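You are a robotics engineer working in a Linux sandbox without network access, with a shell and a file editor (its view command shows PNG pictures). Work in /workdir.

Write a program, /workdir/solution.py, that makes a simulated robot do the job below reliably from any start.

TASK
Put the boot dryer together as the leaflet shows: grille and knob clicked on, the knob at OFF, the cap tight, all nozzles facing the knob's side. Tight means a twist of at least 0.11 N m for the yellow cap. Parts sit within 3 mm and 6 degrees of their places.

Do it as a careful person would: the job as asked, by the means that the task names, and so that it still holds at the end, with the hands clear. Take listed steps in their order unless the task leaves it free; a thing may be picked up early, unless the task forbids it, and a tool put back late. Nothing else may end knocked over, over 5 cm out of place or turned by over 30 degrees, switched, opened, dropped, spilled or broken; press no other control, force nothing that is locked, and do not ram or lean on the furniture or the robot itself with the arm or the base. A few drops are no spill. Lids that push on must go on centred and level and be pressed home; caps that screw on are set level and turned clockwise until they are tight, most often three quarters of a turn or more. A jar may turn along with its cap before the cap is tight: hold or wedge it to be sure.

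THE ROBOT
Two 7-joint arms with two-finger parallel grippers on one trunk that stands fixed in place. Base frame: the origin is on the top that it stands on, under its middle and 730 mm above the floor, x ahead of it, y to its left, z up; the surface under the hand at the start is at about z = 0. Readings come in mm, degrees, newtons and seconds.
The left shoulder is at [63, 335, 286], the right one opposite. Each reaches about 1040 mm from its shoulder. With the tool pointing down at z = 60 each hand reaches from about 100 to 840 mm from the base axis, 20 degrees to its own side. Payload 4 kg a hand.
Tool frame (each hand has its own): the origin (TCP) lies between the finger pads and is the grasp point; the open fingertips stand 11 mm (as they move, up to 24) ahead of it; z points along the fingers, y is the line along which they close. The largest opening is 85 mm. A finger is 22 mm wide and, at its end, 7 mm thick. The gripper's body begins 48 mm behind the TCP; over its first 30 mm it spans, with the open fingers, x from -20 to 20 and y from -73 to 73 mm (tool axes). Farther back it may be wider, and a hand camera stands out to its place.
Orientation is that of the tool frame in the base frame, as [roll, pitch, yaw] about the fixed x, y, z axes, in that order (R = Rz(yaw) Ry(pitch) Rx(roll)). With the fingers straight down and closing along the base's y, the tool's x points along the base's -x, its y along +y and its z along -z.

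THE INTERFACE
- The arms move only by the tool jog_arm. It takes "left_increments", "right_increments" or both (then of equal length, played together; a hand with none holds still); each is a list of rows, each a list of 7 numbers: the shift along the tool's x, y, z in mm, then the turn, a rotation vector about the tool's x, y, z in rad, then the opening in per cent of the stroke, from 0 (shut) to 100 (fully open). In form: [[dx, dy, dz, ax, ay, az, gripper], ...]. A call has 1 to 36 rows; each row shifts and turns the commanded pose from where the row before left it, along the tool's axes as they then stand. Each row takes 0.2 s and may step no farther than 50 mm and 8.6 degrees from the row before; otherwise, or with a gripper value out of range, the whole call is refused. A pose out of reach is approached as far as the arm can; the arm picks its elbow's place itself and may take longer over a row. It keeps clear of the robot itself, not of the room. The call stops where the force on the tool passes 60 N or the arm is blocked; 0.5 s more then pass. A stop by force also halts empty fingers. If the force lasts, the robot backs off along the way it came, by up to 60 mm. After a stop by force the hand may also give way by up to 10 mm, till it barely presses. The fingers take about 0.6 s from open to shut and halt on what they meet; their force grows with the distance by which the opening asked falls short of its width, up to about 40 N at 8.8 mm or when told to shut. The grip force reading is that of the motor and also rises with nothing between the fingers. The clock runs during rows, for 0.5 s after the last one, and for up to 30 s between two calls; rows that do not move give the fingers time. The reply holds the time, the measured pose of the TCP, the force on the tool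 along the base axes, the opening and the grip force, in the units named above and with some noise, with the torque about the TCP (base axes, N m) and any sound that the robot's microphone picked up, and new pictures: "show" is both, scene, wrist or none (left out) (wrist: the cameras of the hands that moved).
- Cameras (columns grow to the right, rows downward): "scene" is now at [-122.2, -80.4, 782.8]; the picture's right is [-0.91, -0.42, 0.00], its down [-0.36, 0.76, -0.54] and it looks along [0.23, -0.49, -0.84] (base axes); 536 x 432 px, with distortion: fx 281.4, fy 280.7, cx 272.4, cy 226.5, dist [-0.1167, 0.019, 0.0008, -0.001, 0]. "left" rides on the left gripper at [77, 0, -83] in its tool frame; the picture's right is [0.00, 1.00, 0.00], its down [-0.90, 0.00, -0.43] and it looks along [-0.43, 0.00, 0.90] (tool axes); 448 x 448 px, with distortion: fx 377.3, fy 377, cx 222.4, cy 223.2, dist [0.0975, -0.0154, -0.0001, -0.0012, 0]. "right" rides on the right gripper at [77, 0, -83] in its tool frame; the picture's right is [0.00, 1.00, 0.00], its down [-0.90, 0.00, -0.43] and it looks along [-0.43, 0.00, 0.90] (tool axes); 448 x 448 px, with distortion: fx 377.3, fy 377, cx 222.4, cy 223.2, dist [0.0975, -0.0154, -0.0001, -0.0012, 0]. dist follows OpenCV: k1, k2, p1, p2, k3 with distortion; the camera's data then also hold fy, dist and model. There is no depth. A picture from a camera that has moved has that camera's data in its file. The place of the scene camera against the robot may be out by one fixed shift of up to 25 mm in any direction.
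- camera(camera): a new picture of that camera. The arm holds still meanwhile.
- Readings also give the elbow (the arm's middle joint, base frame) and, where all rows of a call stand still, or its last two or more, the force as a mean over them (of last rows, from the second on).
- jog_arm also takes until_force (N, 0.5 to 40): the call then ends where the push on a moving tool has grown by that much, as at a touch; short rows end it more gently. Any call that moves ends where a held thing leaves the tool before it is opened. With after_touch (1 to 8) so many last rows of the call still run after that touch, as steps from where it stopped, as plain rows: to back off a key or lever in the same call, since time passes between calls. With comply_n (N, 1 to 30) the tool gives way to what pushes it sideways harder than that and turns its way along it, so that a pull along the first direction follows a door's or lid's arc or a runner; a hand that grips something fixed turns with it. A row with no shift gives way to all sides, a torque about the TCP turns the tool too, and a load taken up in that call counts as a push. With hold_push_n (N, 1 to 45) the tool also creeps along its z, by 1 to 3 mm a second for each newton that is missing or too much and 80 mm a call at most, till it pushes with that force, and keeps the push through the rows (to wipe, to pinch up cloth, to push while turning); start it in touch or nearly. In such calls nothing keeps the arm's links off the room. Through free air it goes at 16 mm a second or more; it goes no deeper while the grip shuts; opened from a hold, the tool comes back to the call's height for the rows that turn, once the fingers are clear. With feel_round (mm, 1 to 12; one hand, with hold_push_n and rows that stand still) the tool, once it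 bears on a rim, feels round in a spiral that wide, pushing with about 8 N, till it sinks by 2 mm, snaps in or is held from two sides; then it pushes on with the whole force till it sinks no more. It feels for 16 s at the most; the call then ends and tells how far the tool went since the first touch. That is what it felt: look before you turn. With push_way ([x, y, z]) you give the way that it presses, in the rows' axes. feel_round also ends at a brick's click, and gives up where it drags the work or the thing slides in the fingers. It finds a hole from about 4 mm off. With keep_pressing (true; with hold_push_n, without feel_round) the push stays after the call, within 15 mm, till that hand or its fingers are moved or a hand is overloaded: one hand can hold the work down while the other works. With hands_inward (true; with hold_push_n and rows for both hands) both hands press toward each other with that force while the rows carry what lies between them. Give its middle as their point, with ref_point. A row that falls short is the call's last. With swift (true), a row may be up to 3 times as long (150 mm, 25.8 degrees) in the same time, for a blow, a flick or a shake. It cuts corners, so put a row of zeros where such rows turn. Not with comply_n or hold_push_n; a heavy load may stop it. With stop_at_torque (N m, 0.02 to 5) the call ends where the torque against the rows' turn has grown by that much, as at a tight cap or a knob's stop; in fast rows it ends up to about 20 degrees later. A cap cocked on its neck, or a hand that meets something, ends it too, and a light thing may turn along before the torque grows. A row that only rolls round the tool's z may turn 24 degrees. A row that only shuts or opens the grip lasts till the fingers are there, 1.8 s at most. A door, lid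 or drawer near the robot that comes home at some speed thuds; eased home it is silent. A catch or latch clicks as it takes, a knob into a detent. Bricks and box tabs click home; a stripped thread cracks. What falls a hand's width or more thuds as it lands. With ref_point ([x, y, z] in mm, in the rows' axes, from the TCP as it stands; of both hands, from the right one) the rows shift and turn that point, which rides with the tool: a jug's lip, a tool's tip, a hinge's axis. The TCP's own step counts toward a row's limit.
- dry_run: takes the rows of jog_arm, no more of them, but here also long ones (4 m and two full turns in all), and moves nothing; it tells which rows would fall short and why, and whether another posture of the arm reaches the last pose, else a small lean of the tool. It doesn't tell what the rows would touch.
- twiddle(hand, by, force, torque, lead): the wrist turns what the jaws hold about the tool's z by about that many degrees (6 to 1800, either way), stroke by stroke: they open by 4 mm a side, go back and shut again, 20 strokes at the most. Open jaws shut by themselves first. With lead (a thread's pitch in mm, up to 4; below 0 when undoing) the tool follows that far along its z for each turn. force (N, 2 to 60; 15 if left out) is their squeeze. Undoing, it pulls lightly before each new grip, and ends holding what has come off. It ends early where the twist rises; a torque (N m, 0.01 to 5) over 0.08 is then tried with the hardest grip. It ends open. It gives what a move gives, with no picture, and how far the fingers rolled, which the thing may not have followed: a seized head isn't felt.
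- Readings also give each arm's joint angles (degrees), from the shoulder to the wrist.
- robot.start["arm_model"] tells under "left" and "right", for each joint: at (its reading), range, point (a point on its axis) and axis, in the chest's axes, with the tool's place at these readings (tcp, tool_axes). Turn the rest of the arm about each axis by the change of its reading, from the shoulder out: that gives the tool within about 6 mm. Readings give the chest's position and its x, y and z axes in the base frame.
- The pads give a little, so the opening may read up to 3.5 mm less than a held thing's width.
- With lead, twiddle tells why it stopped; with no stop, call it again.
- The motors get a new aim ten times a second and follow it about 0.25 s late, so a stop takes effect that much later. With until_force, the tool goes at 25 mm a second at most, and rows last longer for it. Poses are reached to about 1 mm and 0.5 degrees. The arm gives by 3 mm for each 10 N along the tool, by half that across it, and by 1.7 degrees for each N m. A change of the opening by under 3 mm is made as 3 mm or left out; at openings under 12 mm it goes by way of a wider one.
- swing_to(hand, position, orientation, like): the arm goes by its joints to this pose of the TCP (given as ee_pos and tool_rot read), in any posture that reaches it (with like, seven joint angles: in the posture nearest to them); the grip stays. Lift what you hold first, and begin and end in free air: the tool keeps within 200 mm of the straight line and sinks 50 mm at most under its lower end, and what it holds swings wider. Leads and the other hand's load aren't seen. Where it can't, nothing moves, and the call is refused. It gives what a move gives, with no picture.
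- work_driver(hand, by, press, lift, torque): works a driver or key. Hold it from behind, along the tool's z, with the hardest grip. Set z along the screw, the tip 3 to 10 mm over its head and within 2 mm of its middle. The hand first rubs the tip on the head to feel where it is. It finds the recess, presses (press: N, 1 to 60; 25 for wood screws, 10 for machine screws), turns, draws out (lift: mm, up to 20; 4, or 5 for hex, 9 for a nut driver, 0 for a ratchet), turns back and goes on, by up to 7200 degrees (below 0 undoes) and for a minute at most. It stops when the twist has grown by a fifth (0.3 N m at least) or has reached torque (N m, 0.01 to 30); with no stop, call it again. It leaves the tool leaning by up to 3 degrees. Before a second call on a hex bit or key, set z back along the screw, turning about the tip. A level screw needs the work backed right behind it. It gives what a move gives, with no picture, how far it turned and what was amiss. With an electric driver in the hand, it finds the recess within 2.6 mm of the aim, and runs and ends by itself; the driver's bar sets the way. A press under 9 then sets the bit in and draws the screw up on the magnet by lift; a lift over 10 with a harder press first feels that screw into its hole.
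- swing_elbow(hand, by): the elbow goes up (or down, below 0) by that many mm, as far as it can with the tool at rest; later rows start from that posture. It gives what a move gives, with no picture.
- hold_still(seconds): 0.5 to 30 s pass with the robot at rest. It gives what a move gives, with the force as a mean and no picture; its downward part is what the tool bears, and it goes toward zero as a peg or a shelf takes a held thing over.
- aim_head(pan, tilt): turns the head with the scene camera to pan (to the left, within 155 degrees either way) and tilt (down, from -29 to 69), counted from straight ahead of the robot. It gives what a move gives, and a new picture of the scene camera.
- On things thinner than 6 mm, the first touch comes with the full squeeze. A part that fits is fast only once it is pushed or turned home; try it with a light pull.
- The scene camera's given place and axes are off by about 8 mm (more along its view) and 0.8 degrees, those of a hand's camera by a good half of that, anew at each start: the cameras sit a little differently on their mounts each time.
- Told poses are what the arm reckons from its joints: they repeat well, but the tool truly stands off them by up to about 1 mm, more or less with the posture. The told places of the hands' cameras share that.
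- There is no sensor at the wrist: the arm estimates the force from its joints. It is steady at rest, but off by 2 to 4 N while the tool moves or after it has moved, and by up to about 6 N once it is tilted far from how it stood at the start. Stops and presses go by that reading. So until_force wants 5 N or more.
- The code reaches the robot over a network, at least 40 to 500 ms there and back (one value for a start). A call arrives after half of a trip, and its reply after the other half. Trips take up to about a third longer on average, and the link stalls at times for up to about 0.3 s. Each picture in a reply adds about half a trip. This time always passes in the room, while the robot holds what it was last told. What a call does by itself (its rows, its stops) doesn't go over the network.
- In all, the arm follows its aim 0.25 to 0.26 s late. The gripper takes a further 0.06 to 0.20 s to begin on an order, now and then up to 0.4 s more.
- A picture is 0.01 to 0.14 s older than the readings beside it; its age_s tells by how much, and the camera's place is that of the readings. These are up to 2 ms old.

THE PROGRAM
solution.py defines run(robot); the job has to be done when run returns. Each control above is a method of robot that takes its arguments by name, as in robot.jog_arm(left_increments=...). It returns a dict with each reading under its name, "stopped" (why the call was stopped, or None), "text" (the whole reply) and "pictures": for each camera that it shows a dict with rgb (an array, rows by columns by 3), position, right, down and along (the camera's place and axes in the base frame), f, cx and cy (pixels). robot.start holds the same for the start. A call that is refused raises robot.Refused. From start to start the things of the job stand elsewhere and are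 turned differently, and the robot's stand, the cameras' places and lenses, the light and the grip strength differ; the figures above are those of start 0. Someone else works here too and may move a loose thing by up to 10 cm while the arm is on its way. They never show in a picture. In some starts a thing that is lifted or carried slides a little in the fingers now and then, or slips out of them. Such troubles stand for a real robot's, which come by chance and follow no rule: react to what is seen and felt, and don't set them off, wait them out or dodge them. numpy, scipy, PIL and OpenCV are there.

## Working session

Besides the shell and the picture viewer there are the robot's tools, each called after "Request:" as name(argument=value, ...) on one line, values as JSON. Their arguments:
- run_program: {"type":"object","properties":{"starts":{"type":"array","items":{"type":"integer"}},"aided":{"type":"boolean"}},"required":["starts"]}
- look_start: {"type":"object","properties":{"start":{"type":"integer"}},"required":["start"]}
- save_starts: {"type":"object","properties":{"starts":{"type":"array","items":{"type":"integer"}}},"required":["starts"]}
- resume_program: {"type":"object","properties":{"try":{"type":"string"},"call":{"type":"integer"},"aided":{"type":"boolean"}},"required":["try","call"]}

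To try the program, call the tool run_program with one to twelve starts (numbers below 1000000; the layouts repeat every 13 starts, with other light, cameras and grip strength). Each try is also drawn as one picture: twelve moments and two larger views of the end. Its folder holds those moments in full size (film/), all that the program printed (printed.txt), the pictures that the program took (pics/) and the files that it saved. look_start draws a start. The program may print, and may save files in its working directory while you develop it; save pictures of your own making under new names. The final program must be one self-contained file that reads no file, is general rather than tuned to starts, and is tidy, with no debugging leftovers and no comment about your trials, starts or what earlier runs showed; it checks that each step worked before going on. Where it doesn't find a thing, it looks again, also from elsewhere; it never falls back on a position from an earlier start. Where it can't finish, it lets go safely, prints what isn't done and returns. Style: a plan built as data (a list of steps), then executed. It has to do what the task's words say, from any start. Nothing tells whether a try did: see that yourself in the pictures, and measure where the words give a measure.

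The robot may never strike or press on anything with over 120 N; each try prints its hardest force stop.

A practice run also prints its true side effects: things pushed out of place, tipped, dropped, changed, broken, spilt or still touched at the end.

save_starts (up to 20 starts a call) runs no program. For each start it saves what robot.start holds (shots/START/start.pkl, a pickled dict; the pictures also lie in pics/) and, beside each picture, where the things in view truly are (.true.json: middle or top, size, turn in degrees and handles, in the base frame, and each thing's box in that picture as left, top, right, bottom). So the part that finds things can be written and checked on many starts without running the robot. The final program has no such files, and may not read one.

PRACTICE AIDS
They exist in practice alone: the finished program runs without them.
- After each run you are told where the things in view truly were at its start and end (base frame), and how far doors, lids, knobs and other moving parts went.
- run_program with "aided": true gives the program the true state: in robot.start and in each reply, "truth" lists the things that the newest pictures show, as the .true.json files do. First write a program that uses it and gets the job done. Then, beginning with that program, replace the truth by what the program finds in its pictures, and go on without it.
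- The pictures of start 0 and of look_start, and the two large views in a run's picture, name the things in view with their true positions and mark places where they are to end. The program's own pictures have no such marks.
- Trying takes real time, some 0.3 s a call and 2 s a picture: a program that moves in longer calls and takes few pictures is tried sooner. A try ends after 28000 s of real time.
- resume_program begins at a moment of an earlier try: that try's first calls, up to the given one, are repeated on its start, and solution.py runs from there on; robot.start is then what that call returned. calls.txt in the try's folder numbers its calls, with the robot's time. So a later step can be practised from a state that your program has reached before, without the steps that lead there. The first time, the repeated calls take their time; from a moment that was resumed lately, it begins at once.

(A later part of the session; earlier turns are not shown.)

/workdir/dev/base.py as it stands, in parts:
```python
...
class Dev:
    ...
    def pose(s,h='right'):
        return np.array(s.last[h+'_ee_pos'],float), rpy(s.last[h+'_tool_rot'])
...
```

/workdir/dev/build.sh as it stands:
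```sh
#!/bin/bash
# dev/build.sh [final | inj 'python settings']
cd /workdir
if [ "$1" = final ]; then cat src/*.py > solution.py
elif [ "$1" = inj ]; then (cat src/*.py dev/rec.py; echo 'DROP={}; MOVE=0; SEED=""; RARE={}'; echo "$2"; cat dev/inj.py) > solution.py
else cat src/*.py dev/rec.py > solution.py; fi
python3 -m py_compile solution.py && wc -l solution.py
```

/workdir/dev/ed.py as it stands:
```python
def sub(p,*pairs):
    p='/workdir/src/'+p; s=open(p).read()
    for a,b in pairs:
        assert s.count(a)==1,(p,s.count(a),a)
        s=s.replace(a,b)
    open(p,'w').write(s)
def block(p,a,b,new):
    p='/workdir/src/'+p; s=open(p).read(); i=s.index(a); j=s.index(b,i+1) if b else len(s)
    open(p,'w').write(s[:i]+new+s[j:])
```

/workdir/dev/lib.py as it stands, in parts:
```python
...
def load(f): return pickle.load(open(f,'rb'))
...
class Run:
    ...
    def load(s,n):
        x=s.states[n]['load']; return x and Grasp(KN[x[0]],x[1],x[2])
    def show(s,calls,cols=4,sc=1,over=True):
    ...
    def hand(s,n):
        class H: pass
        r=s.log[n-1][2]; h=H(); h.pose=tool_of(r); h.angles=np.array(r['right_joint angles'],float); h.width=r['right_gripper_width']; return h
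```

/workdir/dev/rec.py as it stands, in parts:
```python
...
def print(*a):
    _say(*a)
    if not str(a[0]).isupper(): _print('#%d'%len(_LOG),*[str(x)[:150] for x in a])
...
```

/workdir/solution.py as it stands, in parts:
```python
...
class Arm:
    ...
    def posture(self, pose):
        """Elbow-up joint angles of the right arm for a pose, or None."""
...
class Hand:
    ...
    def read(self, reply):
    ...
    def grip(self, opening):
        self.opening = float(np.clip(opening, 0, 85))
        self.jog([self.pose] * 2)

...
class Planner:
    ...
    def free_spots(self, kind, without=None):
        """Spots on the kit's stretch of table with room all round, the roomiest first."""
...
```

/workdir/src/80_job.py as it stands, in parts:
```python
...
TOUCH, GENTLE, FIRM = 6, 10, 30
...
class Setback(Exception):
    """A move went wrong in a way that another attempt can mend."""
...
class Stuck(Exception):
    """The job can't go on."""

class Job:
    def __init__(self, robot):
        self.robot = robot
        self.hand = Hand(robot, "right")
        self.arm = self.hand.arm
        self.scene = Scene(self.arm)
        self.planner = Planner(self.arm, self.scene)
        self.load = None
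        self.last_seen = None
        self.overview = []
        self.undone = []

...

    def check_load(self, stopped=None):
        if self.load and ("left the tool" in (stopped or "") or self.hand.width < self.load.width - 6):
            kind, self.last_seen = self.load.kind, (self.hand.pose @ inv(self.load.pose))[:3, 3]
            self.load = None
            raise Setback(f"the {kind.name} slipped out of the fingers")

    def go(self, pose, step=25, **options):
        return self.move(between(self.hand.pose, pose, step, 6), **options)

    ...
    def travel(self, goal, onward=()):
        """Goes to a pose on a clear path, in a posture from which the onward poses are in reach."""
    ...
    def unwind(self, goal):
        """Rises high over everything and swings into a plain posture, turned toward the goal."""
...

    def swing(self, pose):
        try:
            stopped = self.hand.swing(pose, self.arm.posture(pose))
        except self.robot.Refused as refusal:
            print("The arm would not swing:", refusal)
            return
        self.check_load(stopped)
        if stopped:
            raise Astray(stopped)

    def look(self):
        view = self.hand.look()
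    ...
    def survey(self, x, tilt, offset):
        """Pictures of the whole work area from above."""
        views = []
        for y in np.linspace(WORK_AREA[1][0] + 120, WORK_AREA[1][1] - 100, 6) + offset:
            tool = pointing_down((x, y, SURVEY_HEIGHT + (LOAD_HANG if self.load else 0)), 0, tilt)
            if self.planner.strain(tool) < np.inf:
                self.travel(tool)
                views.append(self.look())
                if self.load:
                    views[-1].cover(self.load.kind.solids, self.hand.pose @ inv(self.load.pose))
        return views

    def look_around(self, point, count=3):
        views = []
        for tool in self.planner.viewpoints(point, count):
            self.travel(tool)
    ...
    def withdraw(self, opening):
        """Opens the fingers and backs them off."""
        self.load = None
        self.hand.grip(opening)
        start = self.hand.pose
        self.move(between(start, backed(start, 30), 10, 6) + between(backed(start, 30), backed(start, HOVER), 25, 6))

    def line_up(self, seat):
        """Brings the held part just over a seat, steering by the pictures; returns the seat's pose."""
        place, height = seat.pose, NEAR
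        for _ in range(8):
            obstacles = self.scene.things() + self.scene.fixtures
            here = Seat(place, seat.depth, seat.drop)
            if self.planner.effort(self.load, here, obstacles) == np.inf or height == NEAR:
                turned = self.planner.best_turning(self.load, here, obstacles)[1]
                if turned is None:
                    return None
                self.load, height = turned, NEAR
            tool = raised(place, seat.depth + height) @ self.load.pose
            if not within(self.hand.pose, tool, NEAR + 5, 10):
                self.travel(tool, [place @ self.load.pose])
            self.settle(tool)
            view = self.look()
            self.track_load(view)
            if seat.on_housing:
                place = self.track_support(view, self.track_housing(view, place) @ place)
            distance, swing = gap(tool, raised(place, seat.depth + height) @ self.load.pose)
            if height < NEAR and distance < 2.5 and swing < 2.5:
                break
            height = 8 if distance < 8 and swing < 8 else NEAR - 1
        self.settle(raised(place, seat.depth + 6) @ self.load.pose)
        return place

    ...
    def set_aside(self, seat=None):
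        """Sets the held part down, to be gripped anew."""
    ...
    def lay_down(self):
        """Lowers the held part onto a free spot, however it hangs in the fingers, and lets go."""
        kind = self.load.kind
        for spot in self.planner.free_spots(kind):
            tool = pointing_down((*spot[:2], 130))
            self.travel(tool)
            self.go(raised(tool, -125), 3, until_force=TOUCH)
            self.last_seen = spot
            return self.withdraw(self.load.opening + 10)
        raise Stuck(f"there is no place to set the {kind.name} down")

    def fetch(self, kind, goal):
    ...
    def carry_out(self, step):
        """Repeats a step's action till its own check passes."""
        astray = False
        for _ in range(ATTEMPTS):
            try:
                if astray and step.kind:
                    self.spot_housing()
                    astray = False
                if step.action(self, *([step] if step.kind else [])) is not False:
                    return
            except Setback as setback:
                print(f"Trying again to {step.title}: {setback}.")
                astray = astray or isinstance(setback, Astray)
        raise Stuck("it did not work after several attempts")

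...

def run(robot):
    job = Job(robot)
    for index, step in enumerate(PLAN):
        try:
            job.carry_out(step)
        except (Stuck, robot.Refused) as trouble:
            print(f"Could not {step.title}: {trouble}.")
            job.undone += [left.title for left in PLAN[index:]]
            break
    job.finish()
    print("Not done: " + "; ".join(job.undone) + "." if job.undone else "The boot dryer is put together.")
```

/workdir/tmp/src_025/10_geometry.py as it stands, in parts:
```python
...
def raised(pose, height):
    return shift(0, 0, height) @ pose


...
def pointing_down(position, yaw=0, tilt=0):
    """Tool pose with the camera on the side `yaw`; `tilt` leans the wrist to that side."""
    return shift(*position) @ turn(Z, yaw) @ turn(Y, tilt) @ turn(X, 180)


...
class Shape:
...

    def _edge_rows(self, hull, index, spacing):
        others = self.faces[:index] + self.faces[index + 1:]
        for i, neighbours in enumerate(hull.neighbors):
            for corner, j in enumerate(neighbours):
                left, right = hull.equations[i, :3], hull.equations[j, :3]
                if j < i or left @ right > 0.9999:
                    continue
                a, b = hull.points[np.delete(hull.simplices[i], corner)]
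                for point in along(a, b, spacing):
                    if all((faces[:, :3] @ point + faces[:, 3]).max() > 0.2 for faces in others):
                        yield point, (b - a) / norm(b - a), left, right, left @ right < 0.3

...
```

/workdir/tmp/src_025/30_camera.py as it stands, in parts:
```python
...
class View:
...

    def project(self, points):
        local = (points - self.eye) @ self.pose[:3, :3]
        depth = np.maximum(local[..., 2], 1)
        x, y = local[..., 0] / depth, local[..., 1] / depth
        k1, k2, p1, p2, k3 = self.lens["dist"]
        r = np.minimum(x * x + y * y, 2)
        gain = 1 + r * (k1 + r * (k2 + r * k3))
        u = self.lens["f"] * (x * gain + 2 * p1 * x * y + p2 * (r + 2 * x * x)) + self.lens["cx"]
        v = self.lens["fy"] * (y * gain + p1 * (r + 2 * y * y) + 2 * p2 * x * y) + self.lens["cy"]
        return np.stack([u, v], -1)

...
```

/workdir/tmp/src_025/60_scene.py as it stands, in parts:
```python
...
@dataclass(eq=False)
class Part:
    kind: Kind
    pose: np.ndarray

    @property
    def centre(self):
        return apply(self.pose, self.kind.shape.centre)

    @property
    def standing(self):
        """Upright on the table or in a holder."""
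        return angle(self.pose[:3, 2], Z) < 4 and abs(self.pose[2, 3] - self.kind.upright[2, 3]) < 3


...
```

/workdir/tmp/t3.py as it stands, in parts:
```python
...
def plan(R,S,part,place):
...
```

```bash
cd /workdir && cat > tmp/e.py <<'EOF'
exec(open('/workdir/dev/ed.py').read())
sub('80_job.py',
('''    def swing(self, pose):
        try:
            stopped = self.hand.swing(pose, self.arm.posture(pose))
        except self.robot.Refused as refusal:
            print("The arm would not swing:", refusal)
            return
''','''    def swing(self, pose):
        """Goes to a pose in free air by the joints, which also sets the elbow upright."""
        angles = self.arm.posture(pose)
        if angles is None:
            raise Setback("the arm has no plain posture there")
        try:
            stopped = self.hand.swing(pose, angles)
        except self.robot.Refused as refusal:
            print("The arm would not swing:", refusal)
            return
'''),
('''class Job:
    def __init__''','''class Job:
    """Carries out the steps of the plan. An action is repeated if it returns False or meets a setback."""

    def __init__'''),
('''    def check_load(self, stopped=None):
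''','''    def check_load(self, stopped=None):
        """A setback if the held part is no longer between the fingers."""
'''),
('''        """Lowers the held part onto a free spot, however it hangs in the fingers, and lets go."""
        kind = self.load.kind
        for spot in self.planner.free_spots(kind):
            tool = pointing_down((*spot[:2], 130))
            self.travel(tool)
            self.go(raised(tool, -125), 3, until_force=TOUCH)
            self.last_seen = spot
            return self.withdraw(self.load.opening + 10)
        raise Stuck(f"there is no place to set the {kind.name} down")
''','''        """Sets the held part on a free spot, however it hangs in the fingers."""
        spots = self.planner.free_spots(self.load.kind)
        if not spots:
            raise Stuck(f"there is no place to set the {self.load.kind.name} down")
        self.travel(pointing_down((*spots[0][:2], 130)))
        self.let_go()

    def let_go(self):
        """Lowers the held part straight down till it bears, and opens the fingers."""
        self.go(raised(self.hand.pose, 5 - self.hand.pose[2, 3]), 3, until_force=TOUCH)
        self.last_seen = self.hand.pose[:3, 3]
        self.withdraw(self.load.opening + 10)
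'''),
('''        try:
            if self.load:
                self.set_aside()
            self.unwind(self.hand.pose)
        except (Setback, Stuck, self.robot.Refused) as trouble:
            print("While clearing the hand:", trouble)
''','''        for release in (self.set_aside, self.let_go, None):
            try:
                if self.load and release:
                    release()
                return self.unwind(self.hand.pose)
            except (Setback, Stuck, self.robot.Refused) as trouble:
                print(f"While clearing the hand: {trouble}.")
'''),
('''def run(robot):
    job''','''def run(robot):
    """Works through the plan, and tells what is left undone."""
    job'''))
sub('80_job.py',('''        for release in (self.set_aside, self.let_go, None):
            try:
                if self.load and release:
                    release()
                return self.unwind(self.hand.pose)
''','''        for release in (self.set_aside, self.lay_down, self.let_go):
            try:
                if self.load:
                    release()
                self.unwind(self.hand.pose)
                return
'''))
sub('60_scene.py',('''class Part:
''','''class Part:
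    """One piece of the kit, and its pose."""
'''))
sub('30_camera.py',('''    def project(self, points):
''','''    def project(self, points):
        """The pixels at which points show."""
'''))
sub('10_geometry.py',('''    def _edge_rows(self, hull, index, spacing):
''','''    def _edge_rows(self, hull, index, spacing):
        """Samples of a solid's bare edges: point, tangent, the two faces' normals, and whether it is sharp."""
'''))
s=open('/workdir/src/40_find.py').read(); open('/workdir/src/40_find.py','w').write('\n'+s.lstrip('\n'))
EOF
python3 tmp/e.py && dev/build.sh final && grep -n -B3 -A1 "^# -----" solution.py | grep -A4 -B1 "finding" ; sed -n '/def lay_down/,/def fetch/p;/def finish/,/^@dataclass/p' solution.py; awk 'length>120' solution.py; python3 - <<'EOF'
import re
s=open('/workdir/solution.py').read()
print(len(re.findall(r'\n{4,}',s)), [m.start() for m in re.finditer(r'[^\n]\n\n(def|class|@data|# ---)',s)], re.findall(r'[ \t]+\n',s)[:3])
for m in re.finditer(r'[^\n]\n\n(def|class|@data|# ---)',s): print(repr(s[m.start()-40:m.end()+30]))
EOF
```

```text
1816 solution.py
574-
575:# ---------------------------------------------------------------- finding things
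576-
--
727-    return next((end for end in pointed if end is not None), ends[0])
728-
    def lay_down(self):
        """Sets the held part on a free spot, however it hangs in the fingers."""
        spots = self.planner.free_spots(self.load.kind)
        if not spots:
            raise Stuck(f"there is no place to set the {self.load.kind.name} down")
        self.travel(pointing_down((*spots[0][:2], 130)))
        self.let_go()

    def let_go(self):
        """Lowers the held part straight down till it bears, and opens the fingers."""
        self.go(raised(self.hand.pose, 5 - self.hand.pose[2, 3]), 3, until_force=TOUCH)
        self.last_seen = self.hand.pose[:3, 3]
        self.withdraw(self.load.opening + 10)

    def fetch(self, kind, goal):
    def finish(self):
        """Sets down what the hand still holds and lifts the hand clear."""
        for release in (self.set_aside, self.lay_down, self.let_go):
            try:
                if self.load:
                    release()
                self.unwind(self.hand.pose)
                return
            except (Setback, Stuck, self.robot.Refused) as trouble:
                print(f"While clearing the hand: {trouble}.")


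@dataclass(frozen=True)
0 [603, 3256, 35319] []
'm scipy.spatial.transform import Rotation\n\n# ---------------------------------'
'---------------------------------- shapes\n\ndef box(x, y, z):\n    return np.a'
'--------------------------------- the arm\n\nclass Arm:\n    """Kinematics of one'
```

```bash
cd /workdir && cat > tmp/e.py <<'EOF'
exec(open('/workdir/dev/ed.py').read())
sub('80_job.py',
('''    def line_up(self, seat):''','''    def loosen(self):
        """Frees the fingers if they are still shut on a fitted part."""
        if not self.load and self.hand.opening < self.hand.width - 5:
            self.hand.grip(self.hand.width + 12)

    def line_up(self, seat):'''),
('''            try:
                if astray and step.kind:''','''            try:
                self.loosen()
                if astray and step.kind:'''),
('''                    release()
''','''                    release()
                self.loosen()
'''))
EOF
python3 tmp/e.py && dev/build.sh final && cp solution.py tmp/sol_027.py && md5sum solution.py
```

```text
1823 solution.py
a4932be92a8321e19666d4d0fb0a2002  solution.py
```

Request:
run_program(starts=[39,41,43,45,47,49,51])

```text
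start 39: the program ran to its end; ended at 1245 s after 614 calls; force stops 0; side effects: none; picture: runs/027_start39/film.png
truly, at the start (base frame, mm): fan housing middle [219.0, -591.0, 38.0], turned 109.0 degrees; air duct middle [281.0, -1003.0, 51.0], turned 88.0 degrees; air duct middle [202.0, -1001.0, 51.0], turned 88.0 degrees; air duct middle [284.0, -931.0, 51.0], turned 88.0 degrees; air duct middle [204.0, -929.0, 51.0], turned 88.0 degrees; air duct middle [286.0, -860.0, 51.0], turned 88.0 degrees; air duct middle [206.0, -857.0, 51.0], turned 88.0 degrees; orange boot nozzle middle [191.0, -306.0, 56.0], turned 85.0 degrees; blue shoe nozzle middle [175.0, -236.0, 59.0], turned 85.0 degrees; orange boot nozzle middle [204.0, -170.0, 56.0], turned 85.0 degrees; blue shoe nozzle middle [187.0, -100.0, 59.0], turned 85.0 degrees; white filter middle [402.0, -954.0, 8.0], turned 96.0 degrees; green scent capsule middle [409.0, -394.0, 21.0], turned 61.0 degrees; blue grille middle [387.0, -856.0, 12.0], turned 97.0 degrees; yellow cap middle [286.0, -351.0, 13.0], turned 116.0 degrees; timer knob middle [293.0, -214.0, 9.0], turned 169.0 degrees
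truly, at the end (base frame, mm): fan housing middle [219.0, -591.0, 38.0], turned 109.0 degrees; orange boot nozzle middle [393.0, -543.0, 17.0], turned -42.0 degrees; orange boot nozzle middle [204.0, -170.0, 56.0], turned 85.0 degrees; timer knob middle [221.0, -480.0, 75.0], turned 110.0 degrees; red side board middle [390.0, 70.0, 43.0], turned 90.0 degrees; red side board middle [336.0, 70.0, 43.0], turned 90.0 degrees; divider middle [282.0, 70.0, 43.0], turned 90.0 degrees
Trying again to plug a shoe nozzle onto column 3: the shoe nozzle slipped out of the fingers.
Trying again to plug a boot nozzle onto column 1: the boot nozzle slipped out of the fingers.
Trying again to plug a boot nozzle onto column 1: the fingers did not get round the boot nozzle.
Trying again to plug a boot nozzle onto column 1: the fingers did not get round the boot nozzle.
Trying again to plug a boot nozzle onto column 1: the fingers did not get round the boot nozzle.
Trying again to plug a boot nozzle onto column 1: the fingers did not get round the boot nozzle.
Trying again to plug a boot nozzle onto column 1: the fingers did not get round the boot nozzle.
Trying again to plug a boot nozzle onto column 1: the fingers did not get round the boot nozzle.
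Could not plug a boot nozzle onto column 1: it did not work after several attempts.
Not done: plug a boot nozzle onto column 1; plug a boot nozzle onto column 4.

start 41: the program ran to its end; ended at 939 s after 427 calls; force stops 0; side effects: none; picture: runs/027_start41/film.png
truly, at the start (base frame, mm): fan housing middle [213.0, -571.0, 38.0], turned 86.0 degrees; air duct middle [286.0, -939.0, 51.0], turned 107.0 degrees; air duct middle [209.0, -962.0, 51.0], turned 107.0 degrees; air duct middle [265.0, -870.0, 51.0], turned 107.0 degrees; air duct middle [188.0, -893.0, 51.0], turned 107.0 degrees; air duct middle [244.0, -801.0, 51.0], turned 107.0 degrees; air duct middle [167.0, -824.0, 51.0], turned 107.0 degrees; orange boot nozzle middle [227.0, -355.0, 56.0], turned 97.0 degrees; blue shoe nozzle middle [195.0, -291.0, 59.0], turned 97.0 degrees; orange boot nozzle middle [210.0, -221.0, 56.0], turned 97.0 degrees; blue shoe nozzle middle [178.0, -156.0, 59.0], turned 97.0 degrees; white filter middle [378.0, -871.0, 8.0], turned 84.0 degrees; green scent capsule middle [422.0, -453.0, 21.0], turned 102.0 degrees; blue grille middle [378.0, -775.0, 12.0], turned 85.0 degrees; yellow cap middle [332.0, -324.0, 13.0], turned 99.0 degrees; timer knob middle [366.0, -199.0, 9.0], turned 167.0 degrees
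truly, at the end (base frame, mm): fan housing middle [213.0, -571.0, 38.0], turned 86.0 degrees; air duct middle [177.0, -444.0, 160.0], turned 177.0 degrees; air duct middle [158.0, -692.0, 160.0], turned 176.0 degrees; air duct middle [165.0, -613.0, 90.0], turned 86.0 degrees; air duct middle [158.0, -692.0, 90.0], turned 86.0 degrees; air duct middle [177.0, -443.0, 90.0], turned 176.0 degrees; air duct middle [172.0, -523.0, 90.0], turned 86.0 degrees; orange boot nozzle middle [181.0, -694.0, 235.0], turned 86.0 degrees; blue shoe nozzle middle [165.0, -612.0, 168.0], turned 86.0 degrees; orange boot nozzle middle [200.0, -445.0, 235.0], turned 87.0 degrees; blue shoe nozzle middle [172.0, -523.0, 168.0], turned 86.0 degrees; blue grille middle [244.0, -664.0, 71.0], turned 86.0 degrees; yellow cap middle [252.0, -559.0, 78.0], turned 52.0 degrees; timer knob middle [258.0, -469.0, 75.0], turned 86.0 degrees; red side board middle [390.0, 70.0, 43.0], turned 90.0 degrees; red side board middle [336.0, 70.0, 43.0], turned 90.0 degrees
The boot dryer is put together.

start 43: the program ran to its end; ended at 952 s after 430 calls; force stops 0; side effects: none; picture: runs/027_start43/film.png
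truly, at the start (base frame, mm): fan housing middle [212.0, -582.0, 38.0], turned 100.0 degrees; air duct middle [270.0, -961.0, 51.0], turned 108.0 degrees; air duct middle [194.0, -985.0, 51.0], turned 108.0 degrees; air duct middle [248.0, -892.0, 51.0], turned 108.0 degrees; air duct middle [172.0, -917.0, 51.0], turned 108.0 degrees; air duct middle [226.0, -824.0, 51.0], turned 108.0 degrees; air duct middle [150.0, -848.0, 51.0], turned 108.0 degrees; orange boot nozzle middle [230.0, -354.0, 56.0], turned 95.0 degrees; blue shoe nozzle middle [200.0, -288.0, 59.0], turned 95.0 degrees; orange boot nozzle middle [217.0, -218.0, 56.0], turned 95.0 degrees; blue shoe nozzle middle [188.0, -153.0, 59.0], turned 95.0 degrees; green scent capsule middle [368.0, -390.0, 21.0], turned 94.0 degrees; blue grille middle [389.0, -795.0, 12.0], turned 65.0 degrees; yellow cap middle [309.0, -267.0, 13.0], turned 60.0 degrees; timer knob middle [295.0, -171.0, 9.0], turned 161.0 degrees; red side board middle [390.0, 70.0, 43.0], turned 90.0 degrees
truly, at the end (base frame, mm): fan housing middle [212.0, -583.0, 38.0], turned 100.0 degrees; air duct middle [147.0, -468.0, 160.0], turned 10.0 degrees; air duct middle [188.0, -714.0, 160.0], turned 10.0 degrees; air duct middle [175.0, -635.0, 90.0], turned 100.0 degrees; air duct middle [188.0, -714.0, 90.0], turned 100.0 degrees; air duct middle [147.0, -468.0, 90.0], turned 100.0 degrees; air duct middle [160.0, -546.0, 90.0], turned 100.0 degrees; orange boot nozzle middle [210.0, -710.0, 235.0], turned 100.0 degrees; blue shoe nozzle middle [175.0, -635.0, 168.0], turned 100.0 degrees; orange boot nozzle middle [170.0, -464.0, 235.0], turned 100.0 degrees; blue shoe nozzle middle [160.0, -546.0, 168.0], turned 100.0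 degrees; blue grille middle [264.0, -666.0, 71.0], turned 100.0 degrees; yellow cap middle [247.0, -562.0, 78.0], turned -5.0 degrees; timer knob middle [232.0, -473.0, 75.0], turned 100.0 degrees; red side board middle [390.0, 70.0, 43.0], turned 90.0 degrees; red side board middle [336.0, 70.0, 43.0], turned 90.0 degrees
The boot dryer is put together.

start 45: the program ran to its end; ended at 816 s after 428 calls; force stops 0; side effects: none; picture: runs/027_start45/film.png
truly, at the start (base frame, mm): fan housing middle [197.0, -613.0, 38.0], turned 95.0 degrees; air duct middle [186.0, -1008.0, 51.0], turned 90.0 degrees; air duct middle [106.0, -1009.0, 51.0], turned 90.0 degrees; air duct middle [186.0, -936.0, 51.0], turned 90.0 degrees; air duct middle [106.0, -937.0, 51.0], turned 90.0 degrees; air duct middle [185.0, -864.0, 51.0], turned 90.0 degrees; air duct middle [105.0, -865.0, 51.0], turned 90.0 degrees; orange boot nozzle middle [194.0, -341.0, 56.0], turned 65.0 degrees; blue shoe nozzle middle [202.0, -269.0, 59.0], turned 65.0 degrees; orange boot nozzle middle [252.0, -218.0, 56.0], turned 65.0 degrees; blue shoe nozzle middle [260.0, -146.0, 59.0], turned 65.0 degrees; white filter middle [306.0, -883.0, 8.0], turned 103.0 degrees; green scent capsule middle [373.0, -353.0, 21.0], turned 66.0 degrees; blue grille middle [402.0, -759.0, 12.0], turned 91.0 degrees; yellow cap middle [359.0, -243.0, 13.0], turned 118.0 degrees; timer knob middle [396.0, -168.0, 9.0], turned 125.0 degrees
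truly, at the end (base frame, mm): fan housing middle [197.0, -613.0, 38.0], turned 95.0 degrees; air duct middle [142.0, -493.0, 160.0], turned 95.0 degrees; air duct middle [162.0, -741.0, 160.0], turned 93.0 degrees; air duct middle [155.0, -661.0, 90.0], turned 94.0 degrees; air duct middle [162.0, -741.0, 90.0], turned 94.0 degrees; air duct middle [148.0, -572.0, 90.0], turned 95.0 degrees; air duct middle [142.0, -492.0, 90.0], turned 95.0 degrees; orange boot nozzle middle [184.0, -740.0, 235.0], turned 93.0 degrees; blue shoe nozzle middle [156.0, -661.0, 168.0], turned 94.0 degrees; orange boot nozzle middle [165.0, -491.0, 235.0], turned 95.0 degrees; blue shoe nozzle middle [148.0, -572.0, 168.0], turned 95.0 degrees; blue grille middle [242.0, -700.0, 71.0], turned 95.0 degrees; yellow cap middle [233.0, -595.0, 78.0], turned 51.0 degrees; timer knob middle [226.0, -505.0, 75.0], turned 94.0 degrees; red side board middle [390.0, 70.0, 43.0], turned 90.0 degrees; red side board middle [336.0, 70.0, 43.0], turned 90.0 degrees
The boot dryer is put together.

start 47: the program ran to its end; ended at 847 s after 426 calls; force stops 0; side effects: none; picture: runs/027_start47/film.png
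truly, at the start (base frame, mm): fan housing middle [252.0, -486.0, 38.0], turned 92.0 degrees; air duct middle [281.0, -881.0, 51.0], turned 101.0 degrees; air duct middle [202.0, -897.0, 51.0], turned 101.0 degrees; air duct middle [266.0, -811.0, 51.0], turned 101.0 degrees; air duct middle [188.0, -827.0, 51.0], turned 101.0 degrees; air duct middle [252.0, -740.0, 51.0], turned 101.0 degrees; air duct middle [174.0, -756.0, 51.0], turned 101.0 degrees; orange boot nozzle middle [243.0, -204.0, 56.0], turned 102.0 degrees; blue shoe nozzle middle [205.0, -143.0, 59.0], turned 102.0 degrees; orange boot nozzle middle [213.0, -71.0, 56.0], turned 102.0 degrees; blue shoe nozzle middle [176.0, -10.0, 59.0], turned 102.0 degrees; white filter middle [400.0, -874.0, 8.0], turned 93.0 degrees; green scent capsule middle [418.0, -243.0, 21.0], turned 83.0 degrees; blue grille middle [393.0, -713.0, 12.0], turned 88.0 degrees; yellow cap middle [329.0, -144.0, 13.0], turned 77.0 degrees; timer knob middle [361.0, -56.0, 9.0], turned 142.0 degrees
truly, at the end (base frame, mm): fan housing middle [251.0, -485.0, 38.0], turned 92.0 degrees; air duct middle [203.0, -362.0, 160.0], turned 92.0 degrees; air duct middle [209.0, -612.0, 160.0], turned 92.0 degrees; air duct middle [207.0, -532.0, 90.0], turned 91.0 degrees; air duct middle [209.0, -611.0, 90.0], turned 92.0 degrees; air duct middle [203.0, -361.0, 90.0], turned -178.0 degrees; air duct middle [205.0, -442.0, 90.0], turned -178.0 degrees; blue shoe nozzle middle [207.0, -532.0, 168.0], turned 91.0 degrees; orange boot nozzle middle [226.0, -361.0, 235.0], turned 92.0 degrees; blue shoe nozzle middle [205.0, -442.0, 168.0], turned 92.0 degrees; green scent capsule middle [288.0, -469.0, 64.0], turned 36.0 degrees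; blue grille middle [291.0, -574.0, 71.0], turned 92.0 degrees; yellow cap middle [289.0, -469.0, 78.0], turned 19.0 degrees; timer knob middle [286.0, -379.0, 75.0], turned 91.0 degrees; red side board middle [390.0, 170.0, 43.0], turned 90.0 degrees; red side board middle [336.0, 170.0, 43.0], turned 90.0 degrees
The boot dryer is put together.

start 49: the program ran to its end; ended at 876 s after 429 calls; force stops 0; side effects: none; picture: runs/027_start49/film.png
truly, at the start (base frame, mm): fan housing middle [208.0, -573.0, 38.0], turned 104.0 degrees; air duct middle [241.0, -1000.0, 51.0], turned 80.0 degrees; air duct middle [163.0, -986.0, 51.0], turned 80.0 degrees; air duct middle [255.0, -930.0, 51.0], turned 80.0 degrees; air duct middle [176.0, -915.0, 51.0], turned 80.0 degrees; air duct middle [268.0, -859.0, 51.0], turned 80.0 degrees; air duct middle [189.0, -844.0, 51.0], turned 80.0 degrees; orange boot nozzle middle [279.0, -326.0, 56.0], turned 97.0 degrees; blue shoe nozzle middle [249.0, -261.0, 59.0], turned 97.0 degrees; orange boot nozzle middle [264.0, -191.0, 56.0], turned 97.0 degrees; blue shoe nozzle middle [233.0, -126.0, 59.0], turned 97.0 degrees; white filter middle [389.0, -988.0, 8.0], turned 85.0 degrees; green scent capsule middle [413.0, -427.0, 21.0], turned 126.0 degrees; blue grille middle [384.0, -850.0, 12.0], turned 113.0 degrees; yellow cap middle [381.0, -321.0, 13.0], turned 72.0 degrees; timer knob middle [345.0, -124.0, 9.0], turned 144.0 degrees
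truly, at the end (base frame, mm): fan housing middle [208.0, -573.0, 38.0], turned 104.0 degrees; air duct middle [195.0, -705.0, 160.0], turned 104.0 degrees; air duct middle [135.0, -463.0, 160.0], turned 104.0 degrees; air duct middle [195.0, -705.0, 90.0], turned 103.0 degrees; air duct middle [176.0, -627.0, 90.0], turned 104.0 degrees; air duct middle [154.0, -539.0, 90.0], turned 104.0 degrees; air duct middle [135.0, -462.0, 90.0], turned 104.0 degrees; orange boot nozzle middle [217.0, -699.0, 235.0], turned 104.0 degrees; blue shoe nozzle middle [176.0, -627.0, 168.0], turned 104.0 degrees; orange boot nozzle middle [158.0, -458.0, 235.0], turned 104.0 degrees; blue shoe nozzle middle [154.0, -539.0, 168.0], turned 104.0 degrees; blue grille middle [267.0, -651.0, 71.0], turned 104.0 degrees; yellow cap middle [242.0, -549.0, 78.0], turned 27.0 degrees; timer knob middle [220.0, -462.0, 75.0], turned 104.0 degrees; red side board middle [390.0, 70.0, 43.0], turned 90.0 degrees; red side board middle [336.0, 70.0, 43.0], turned 90.0 degrees
The boot dryer is put together.

start 51: the program ran to its end; ended at 847 s after 425 calls; force stops 0; side effects: none; picture: runs/027_start51/film.png
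truly, at the start (base frame, mm): fan housing middle [193.0, -609.0, 38.0], turned 97.0 degrees; air duct middle [208.0, -991.0, 51.0], turned 93.0 degrees; air duct middle [128.0, -996.0, 51.0], turned 93.0 degrees; air duct middle [204.0, -919.0, 51.0], turned 93.0 degrees; air duct middle [124.0, -924.0, 51.0], turned 93.0 degrees; air duct middle [200.0, -848.0, 51.0], turned 93.0 degrees; air duct middle [120.0, -852.0, 51.0], turned 93.0 degrees; orange boot nozzle middle [274.0, -363.0, 56.0], turned 93.0 degrees; blue shoe nozzle middle [247.0, -296.0, 59.0], turned 93.0 degrees; orange boot nozzle middle [267.0, -227.0, 56.0], turned 93.0 degrees; blue shoe nozzle middle [241.0, -160.0, 59.0], turned 93.0 degrees; white filter middle [398.0, -865.0, 8.0], turned 93.0 degrees; green scent capsule middle [388.0, -441.0, 21.0], turned 105.0 degrees; blue grille middle [387.0, -755.0, 12.0], turned 96.0 degrees; yellow cap middle [356.0, -258.0, 13.0], turned 123.0 degrees; timer knob middle [375.0, -140.0, 9.0], turned 156.0 degrees
truly, at the end (base frame, mm): fan housing middle [193.0, -609.0, 38.0], turned 98.0 degrees; air duct middle [166.0, -739.0, 160.0], turned 98.0 degrees; air duct middle [133.0, -491.0, 160.0], turned 98.0 degrees; air duct middle [155.0, -660.0, 90.0], turned 98.0 degrees; air duct middle [165.0, -739.0, 90.0], turned 97.0 degrees; air duct middle [143.0, -570.0, 90.0], turned 98.0 degrees; air duct middle [132.0, -491.0, 90.0], turned 97.0 degrees; orange boot nozzle middle [188.0, -736.0, 235.0], turned 98.0 degrees; blue shoe nozzle middle [155.0, -659.0, 168.0], turned 98.0 degrees; orange boot nozzle middle [155.0, -487.0, 235.0], turned 98.0 degrees; blue shoe nozzle middle [143.0, -570.0, 168.0], turned 98.0 degrees; blue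 grille middle [243.0, -693.0, 71.0], turned 98.0 degrees; yellow cap middle [229.0, -589.0, 78.0], turned 53.0 degrees; timer knob middle [217.0, -500.0, 75.0], turned 98.0 degrees; red side board middle [390.0, 70.0, 43.0], turned 90.0 degrees; red side board middle [336.0, 70.0, 43.0], turned 90.0 degrees
The boot dryer is put together.
```

```bash
cd /workdir
ls runs/027_start39 | head; ls runs/027_start39/pics | tail -40 | tr '\n' ' '; sed -n '455,530p' runs/027_start39/calls.txt | cut -c1-170
```

```text
calls.txt
film
film.png
pics
printed.txt
solution.py
600_right.json 600_right.png 602_right.json 602_right.png 604_right.json 604_right.png 608_right.json 608_right.png 611_right.json 611_right.png 616_right.json 616_right.png 618_right.json 618_right.png 620_right.json 620_right.png 625_right.json 625_right.png 628_right.json 628_right.png 633_right.json 633_right.png 635_right.json 635_right.png 637_right.json 637_right.png 641_right.json 641_right.png 644_right.json 644_right.png 650_right.json 650_right.png 652_right.json 652_right.png 654_right.json 654_right.png 658_right.json 658_right.png 661_right.json 661_right.png 455 882.4 s jog_arm
456 883.9 s jog_arm
457 885.6 s jog_arm
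458 889.5 s jog_arm
459 890.5 s jog_arm
460 891.5 s jog_arm
461 892.5 s jog_arm
462 893.2 s jog_arm
463 895.4 s jog_arm
464 896.4 s jog_arm
465 897.3 s jog_arm
466 898.1 s jog_arm
467 899.2 s jog_arm
468 900.2 s jog_arm
469 901.1 s jog_arm
470 904.9 s jog_arm
471 906.1 s jog_arm
472 907.9 s jog_arm
473 908.7 s jog_arm
474 912.5 s jog_arm
475 913.2 s jog_arm
476 914.9 s jog_arm
477 917.5 s jog_arm
478 918.4 s jog_arm
479 919.4 s jog_arm
480 920.4 s jog_arm
481 921.2 s jog_arm
482 923.2 s jog_arm
483 925.0 s jog_arm
484 926.6 s jog_arm
485 928.1 s jog_arm
486 932.6 s jog_arm
487 933.4 s jog_arm
488 937.2 s jog_arm
489 938.0 s jog_arm
490 941.1 s jog_arm
491 941.9 s jog_arm
492 951.5 s jog_arm
493 952.3 s jog_arm
494 953.4 s jog_arm
495 955.9 s jog_arm
496 956.9 s jog_arm
497 957.9 s jog_arm
498 958.9 s jog_arm
499 959.6 s jog_arm
500 961.1 s jog_arm
501 963.1 s jog_arm
502 966.4 s jog_arm
503 967.3 s jog_arm
504 968.3 s jog_arm
505 969.3 s jog_arm
506 970.1 s jog_arm
507 971.7 s jog_arm
508 972.7 s jog_arm
509 973.7 s jog_arm
510 974.5 s jog_arm
511 975.5 s jog_arm
512 976.5 s jog_arm
513 977.5 s jog_arm
514 979.2 s jog_arm
515 980.6 s jog_arm
516 982.4 s jog_arm
517 983.8 s jog_arm
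518 989.0 s jog_arm
519 989.8 s jog_arm
520 993.7 s jog_arm
521 994.5 s jog_arm
522 998.4 s jog_arm
523 999.1 s jog_arm
524 1007.1 s jog_arm
525 1017.9 s swing_to
526 1020.5 s jog_arm
527 1021.3 s jog_arm
528 1022.4 s jog_arm
529 1024.4 s jog_arm
530 1025.2 s jog_arm
```

View /workdir/runs/027_start39/film.png

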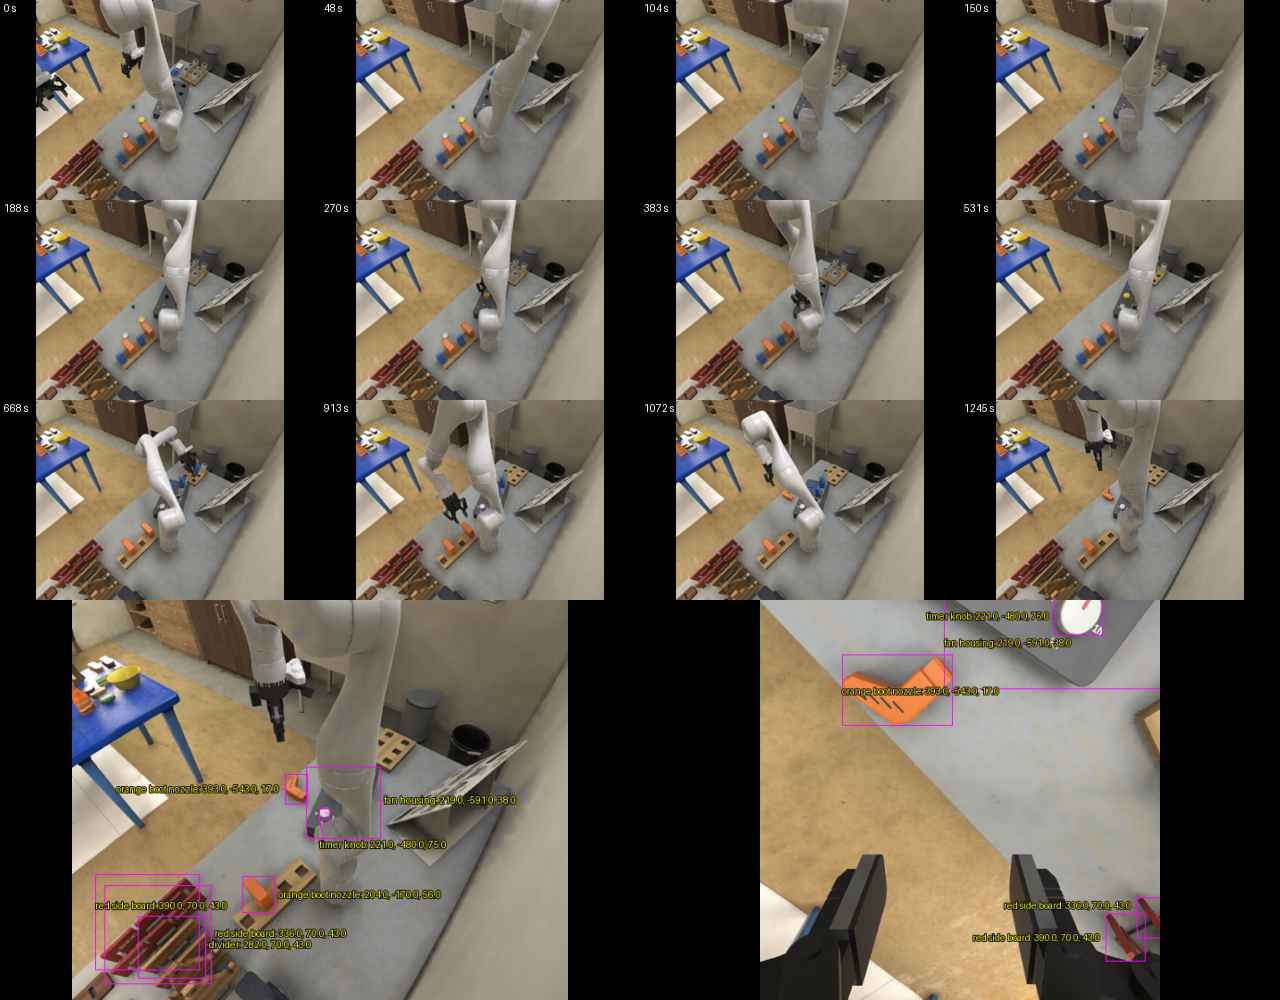

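```bash
cd /workdir && python3 - <<'EOF'
import cv2,numpy as np,json
ims=[]
for n in (591,594,599,600,602,604,608,611,625,628,641,644,658,661):
    f=f'runs/027_start39/pics/{n}_right'
    im=cv2.imread(f+'.png')
    if im is None: continue
    j=json.load(open(f+'.json')); print(n,np.round(j['position'],1),np.round(j['along'],2),np.round(j['right'],2))
    cv2.putText(im,str(n),(5,20),0,.7,(255,0,255),2); ims.append(im)
ims=ims[-8:]
cv2.imwrite('tmp/m.png',np.vstack([np.hstack(ims[i:i+4]) for i in (0,4)]))
EOF
sed -n '585,614p' runs/027_start39/calls.txt
```

```text
591 [ 414.1 -522.5  224.1] [-0.07  0.01 -1.  ] [-0.01  1.    0.01]
594 [ 384.3 -520.4  166.7] [-0.08 -0.   -1.  ] [-0.02  1.    0.  ]
600 [ 307.6 -615.3  338.2] [ 0.27  0.22 -0.94] [-0.64  0.77 -0.  ]
602 [ 491.1 -609.   338.7] [-0.28  0.2  -0.94] [-0.58 -0.82 -0.  ]
604 [ 435.5 -432.9  338.4] [-0.12 -0.33 -0.94] [ 0.94 -0.34  0.  ]
608 [ 415.6 -521.4  224.2] [-0.07  0.   -1.  ] [-0.01  1.    0.  ]
611 [ 383.7 -521.   167. ] [-0.07  0.   -1.  ] [-0.02  1.    0.  ]
625 [ 415.4 -521.9  224.2] [-0.08  0.01 -1.  ] [-0.01  1.    0.01]
628 [ 384.5 -519.4  167. ] [-0.08 -0.   -1.  ] [-0.02  1.   -0.  ]
641 [ 413.9 -520.9  224.2] [-0.07  0.   -1.  ] [-0.01  1.    0.  ]
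644 [ 382.4 -519.2  166.7] [-0.07 -0.   -1.  ] [-0.02  1.   -0.  ]
658 [ 413.9 -521.   224.1] [-0.07  0.01 -1.  ] [-0.01  1.    0.01]
661 [ 382.1 -518.5  166.6] [-0.08 -0.01 -1.  ] [-0.02  1.   -0.01]
585 1165.6 s jog_arm
586 1169.5 s jog_arm
587 1170.3 s jog_arm
588 1177.9 s jog_arm
589 1188.3 s swing_to
590 1191.0 s jog_arm
591 1191.8 s jog_arm
592 1192.8 s jog_arm
593 1195.0 s jog_arm
594 1195.8 s jog_arm
595 1196.8 s jog_arm
596 1198.6 s jog_arm
597 1200.0 s jog_arm
598 1202.6 s jog_arm
599 1203.4 s jog_arm
600 1207.3 s jog_arm
601 1208.0 s jog_arm
602 1211.9 s jog_arm
603 1212.7 s jog_arm
604 1220.9 s jog_arm
605 1231.3 s swing_to
606 1234.0 s jog_arm
607 1234.7 s jog_arm
608 1235.8 s jog_arm
609 1238.0 s jog_arm
610 1238.8 s jog_arm
611 1239.9 s jog_arm
612 1241.6 s jog_arm
613 1244.3 s jog_arm
614 1245.1 s swing_to[ WARN:0@0.022] global loadsave.cpp:275 findDecoder imread_('runs/027_start39/pics/599_right.png'): can't open/read file: check file path/integrity
```

View /workdir/tmp/m.png

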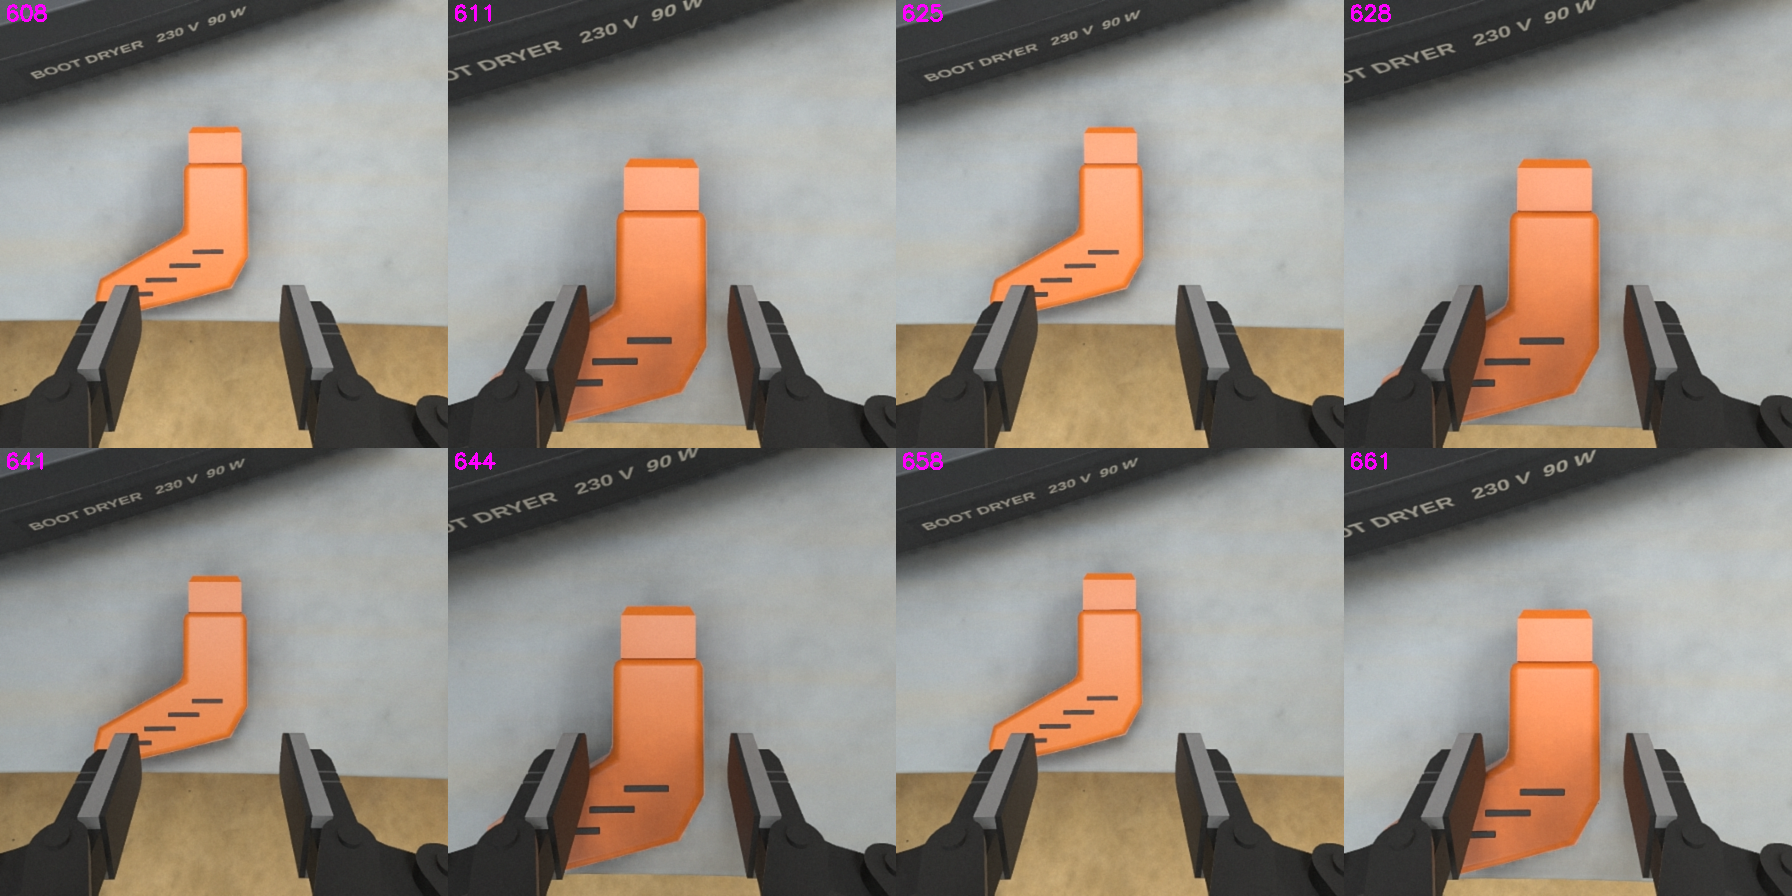

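```bash
cd /workdir && cat > solution.py <<'EOF'
def run(robot):
    def show(r): print(r["stopped"], r["right_ee_pos"], r["right_tool_rot"], r["right_ft_force"], r["right_wrist_torque"], r["right_joint angles"], r["right_elbow"])
    show(robot.start)
    g = 48 / 0.85
    r = robot.jog_arm(right_increments=[[0, 0, 5, 0, 0, 0, g]] * 10, until_force=8, show="both"); show(r); print(r["text"][:900])
    show(robot.hold_still(seconds=1))
    for _ in range(5):
        r = robot.jog_arm(right_increments=[[0, 0, 3, 0, 0, 0, g]] * 2, until_force=8); show(r)
    robot.jog_arm(right_increments=[[0, 0, 0, 0, 0, 0, g]], show="both")
EOF
```

```text
(no output)
```

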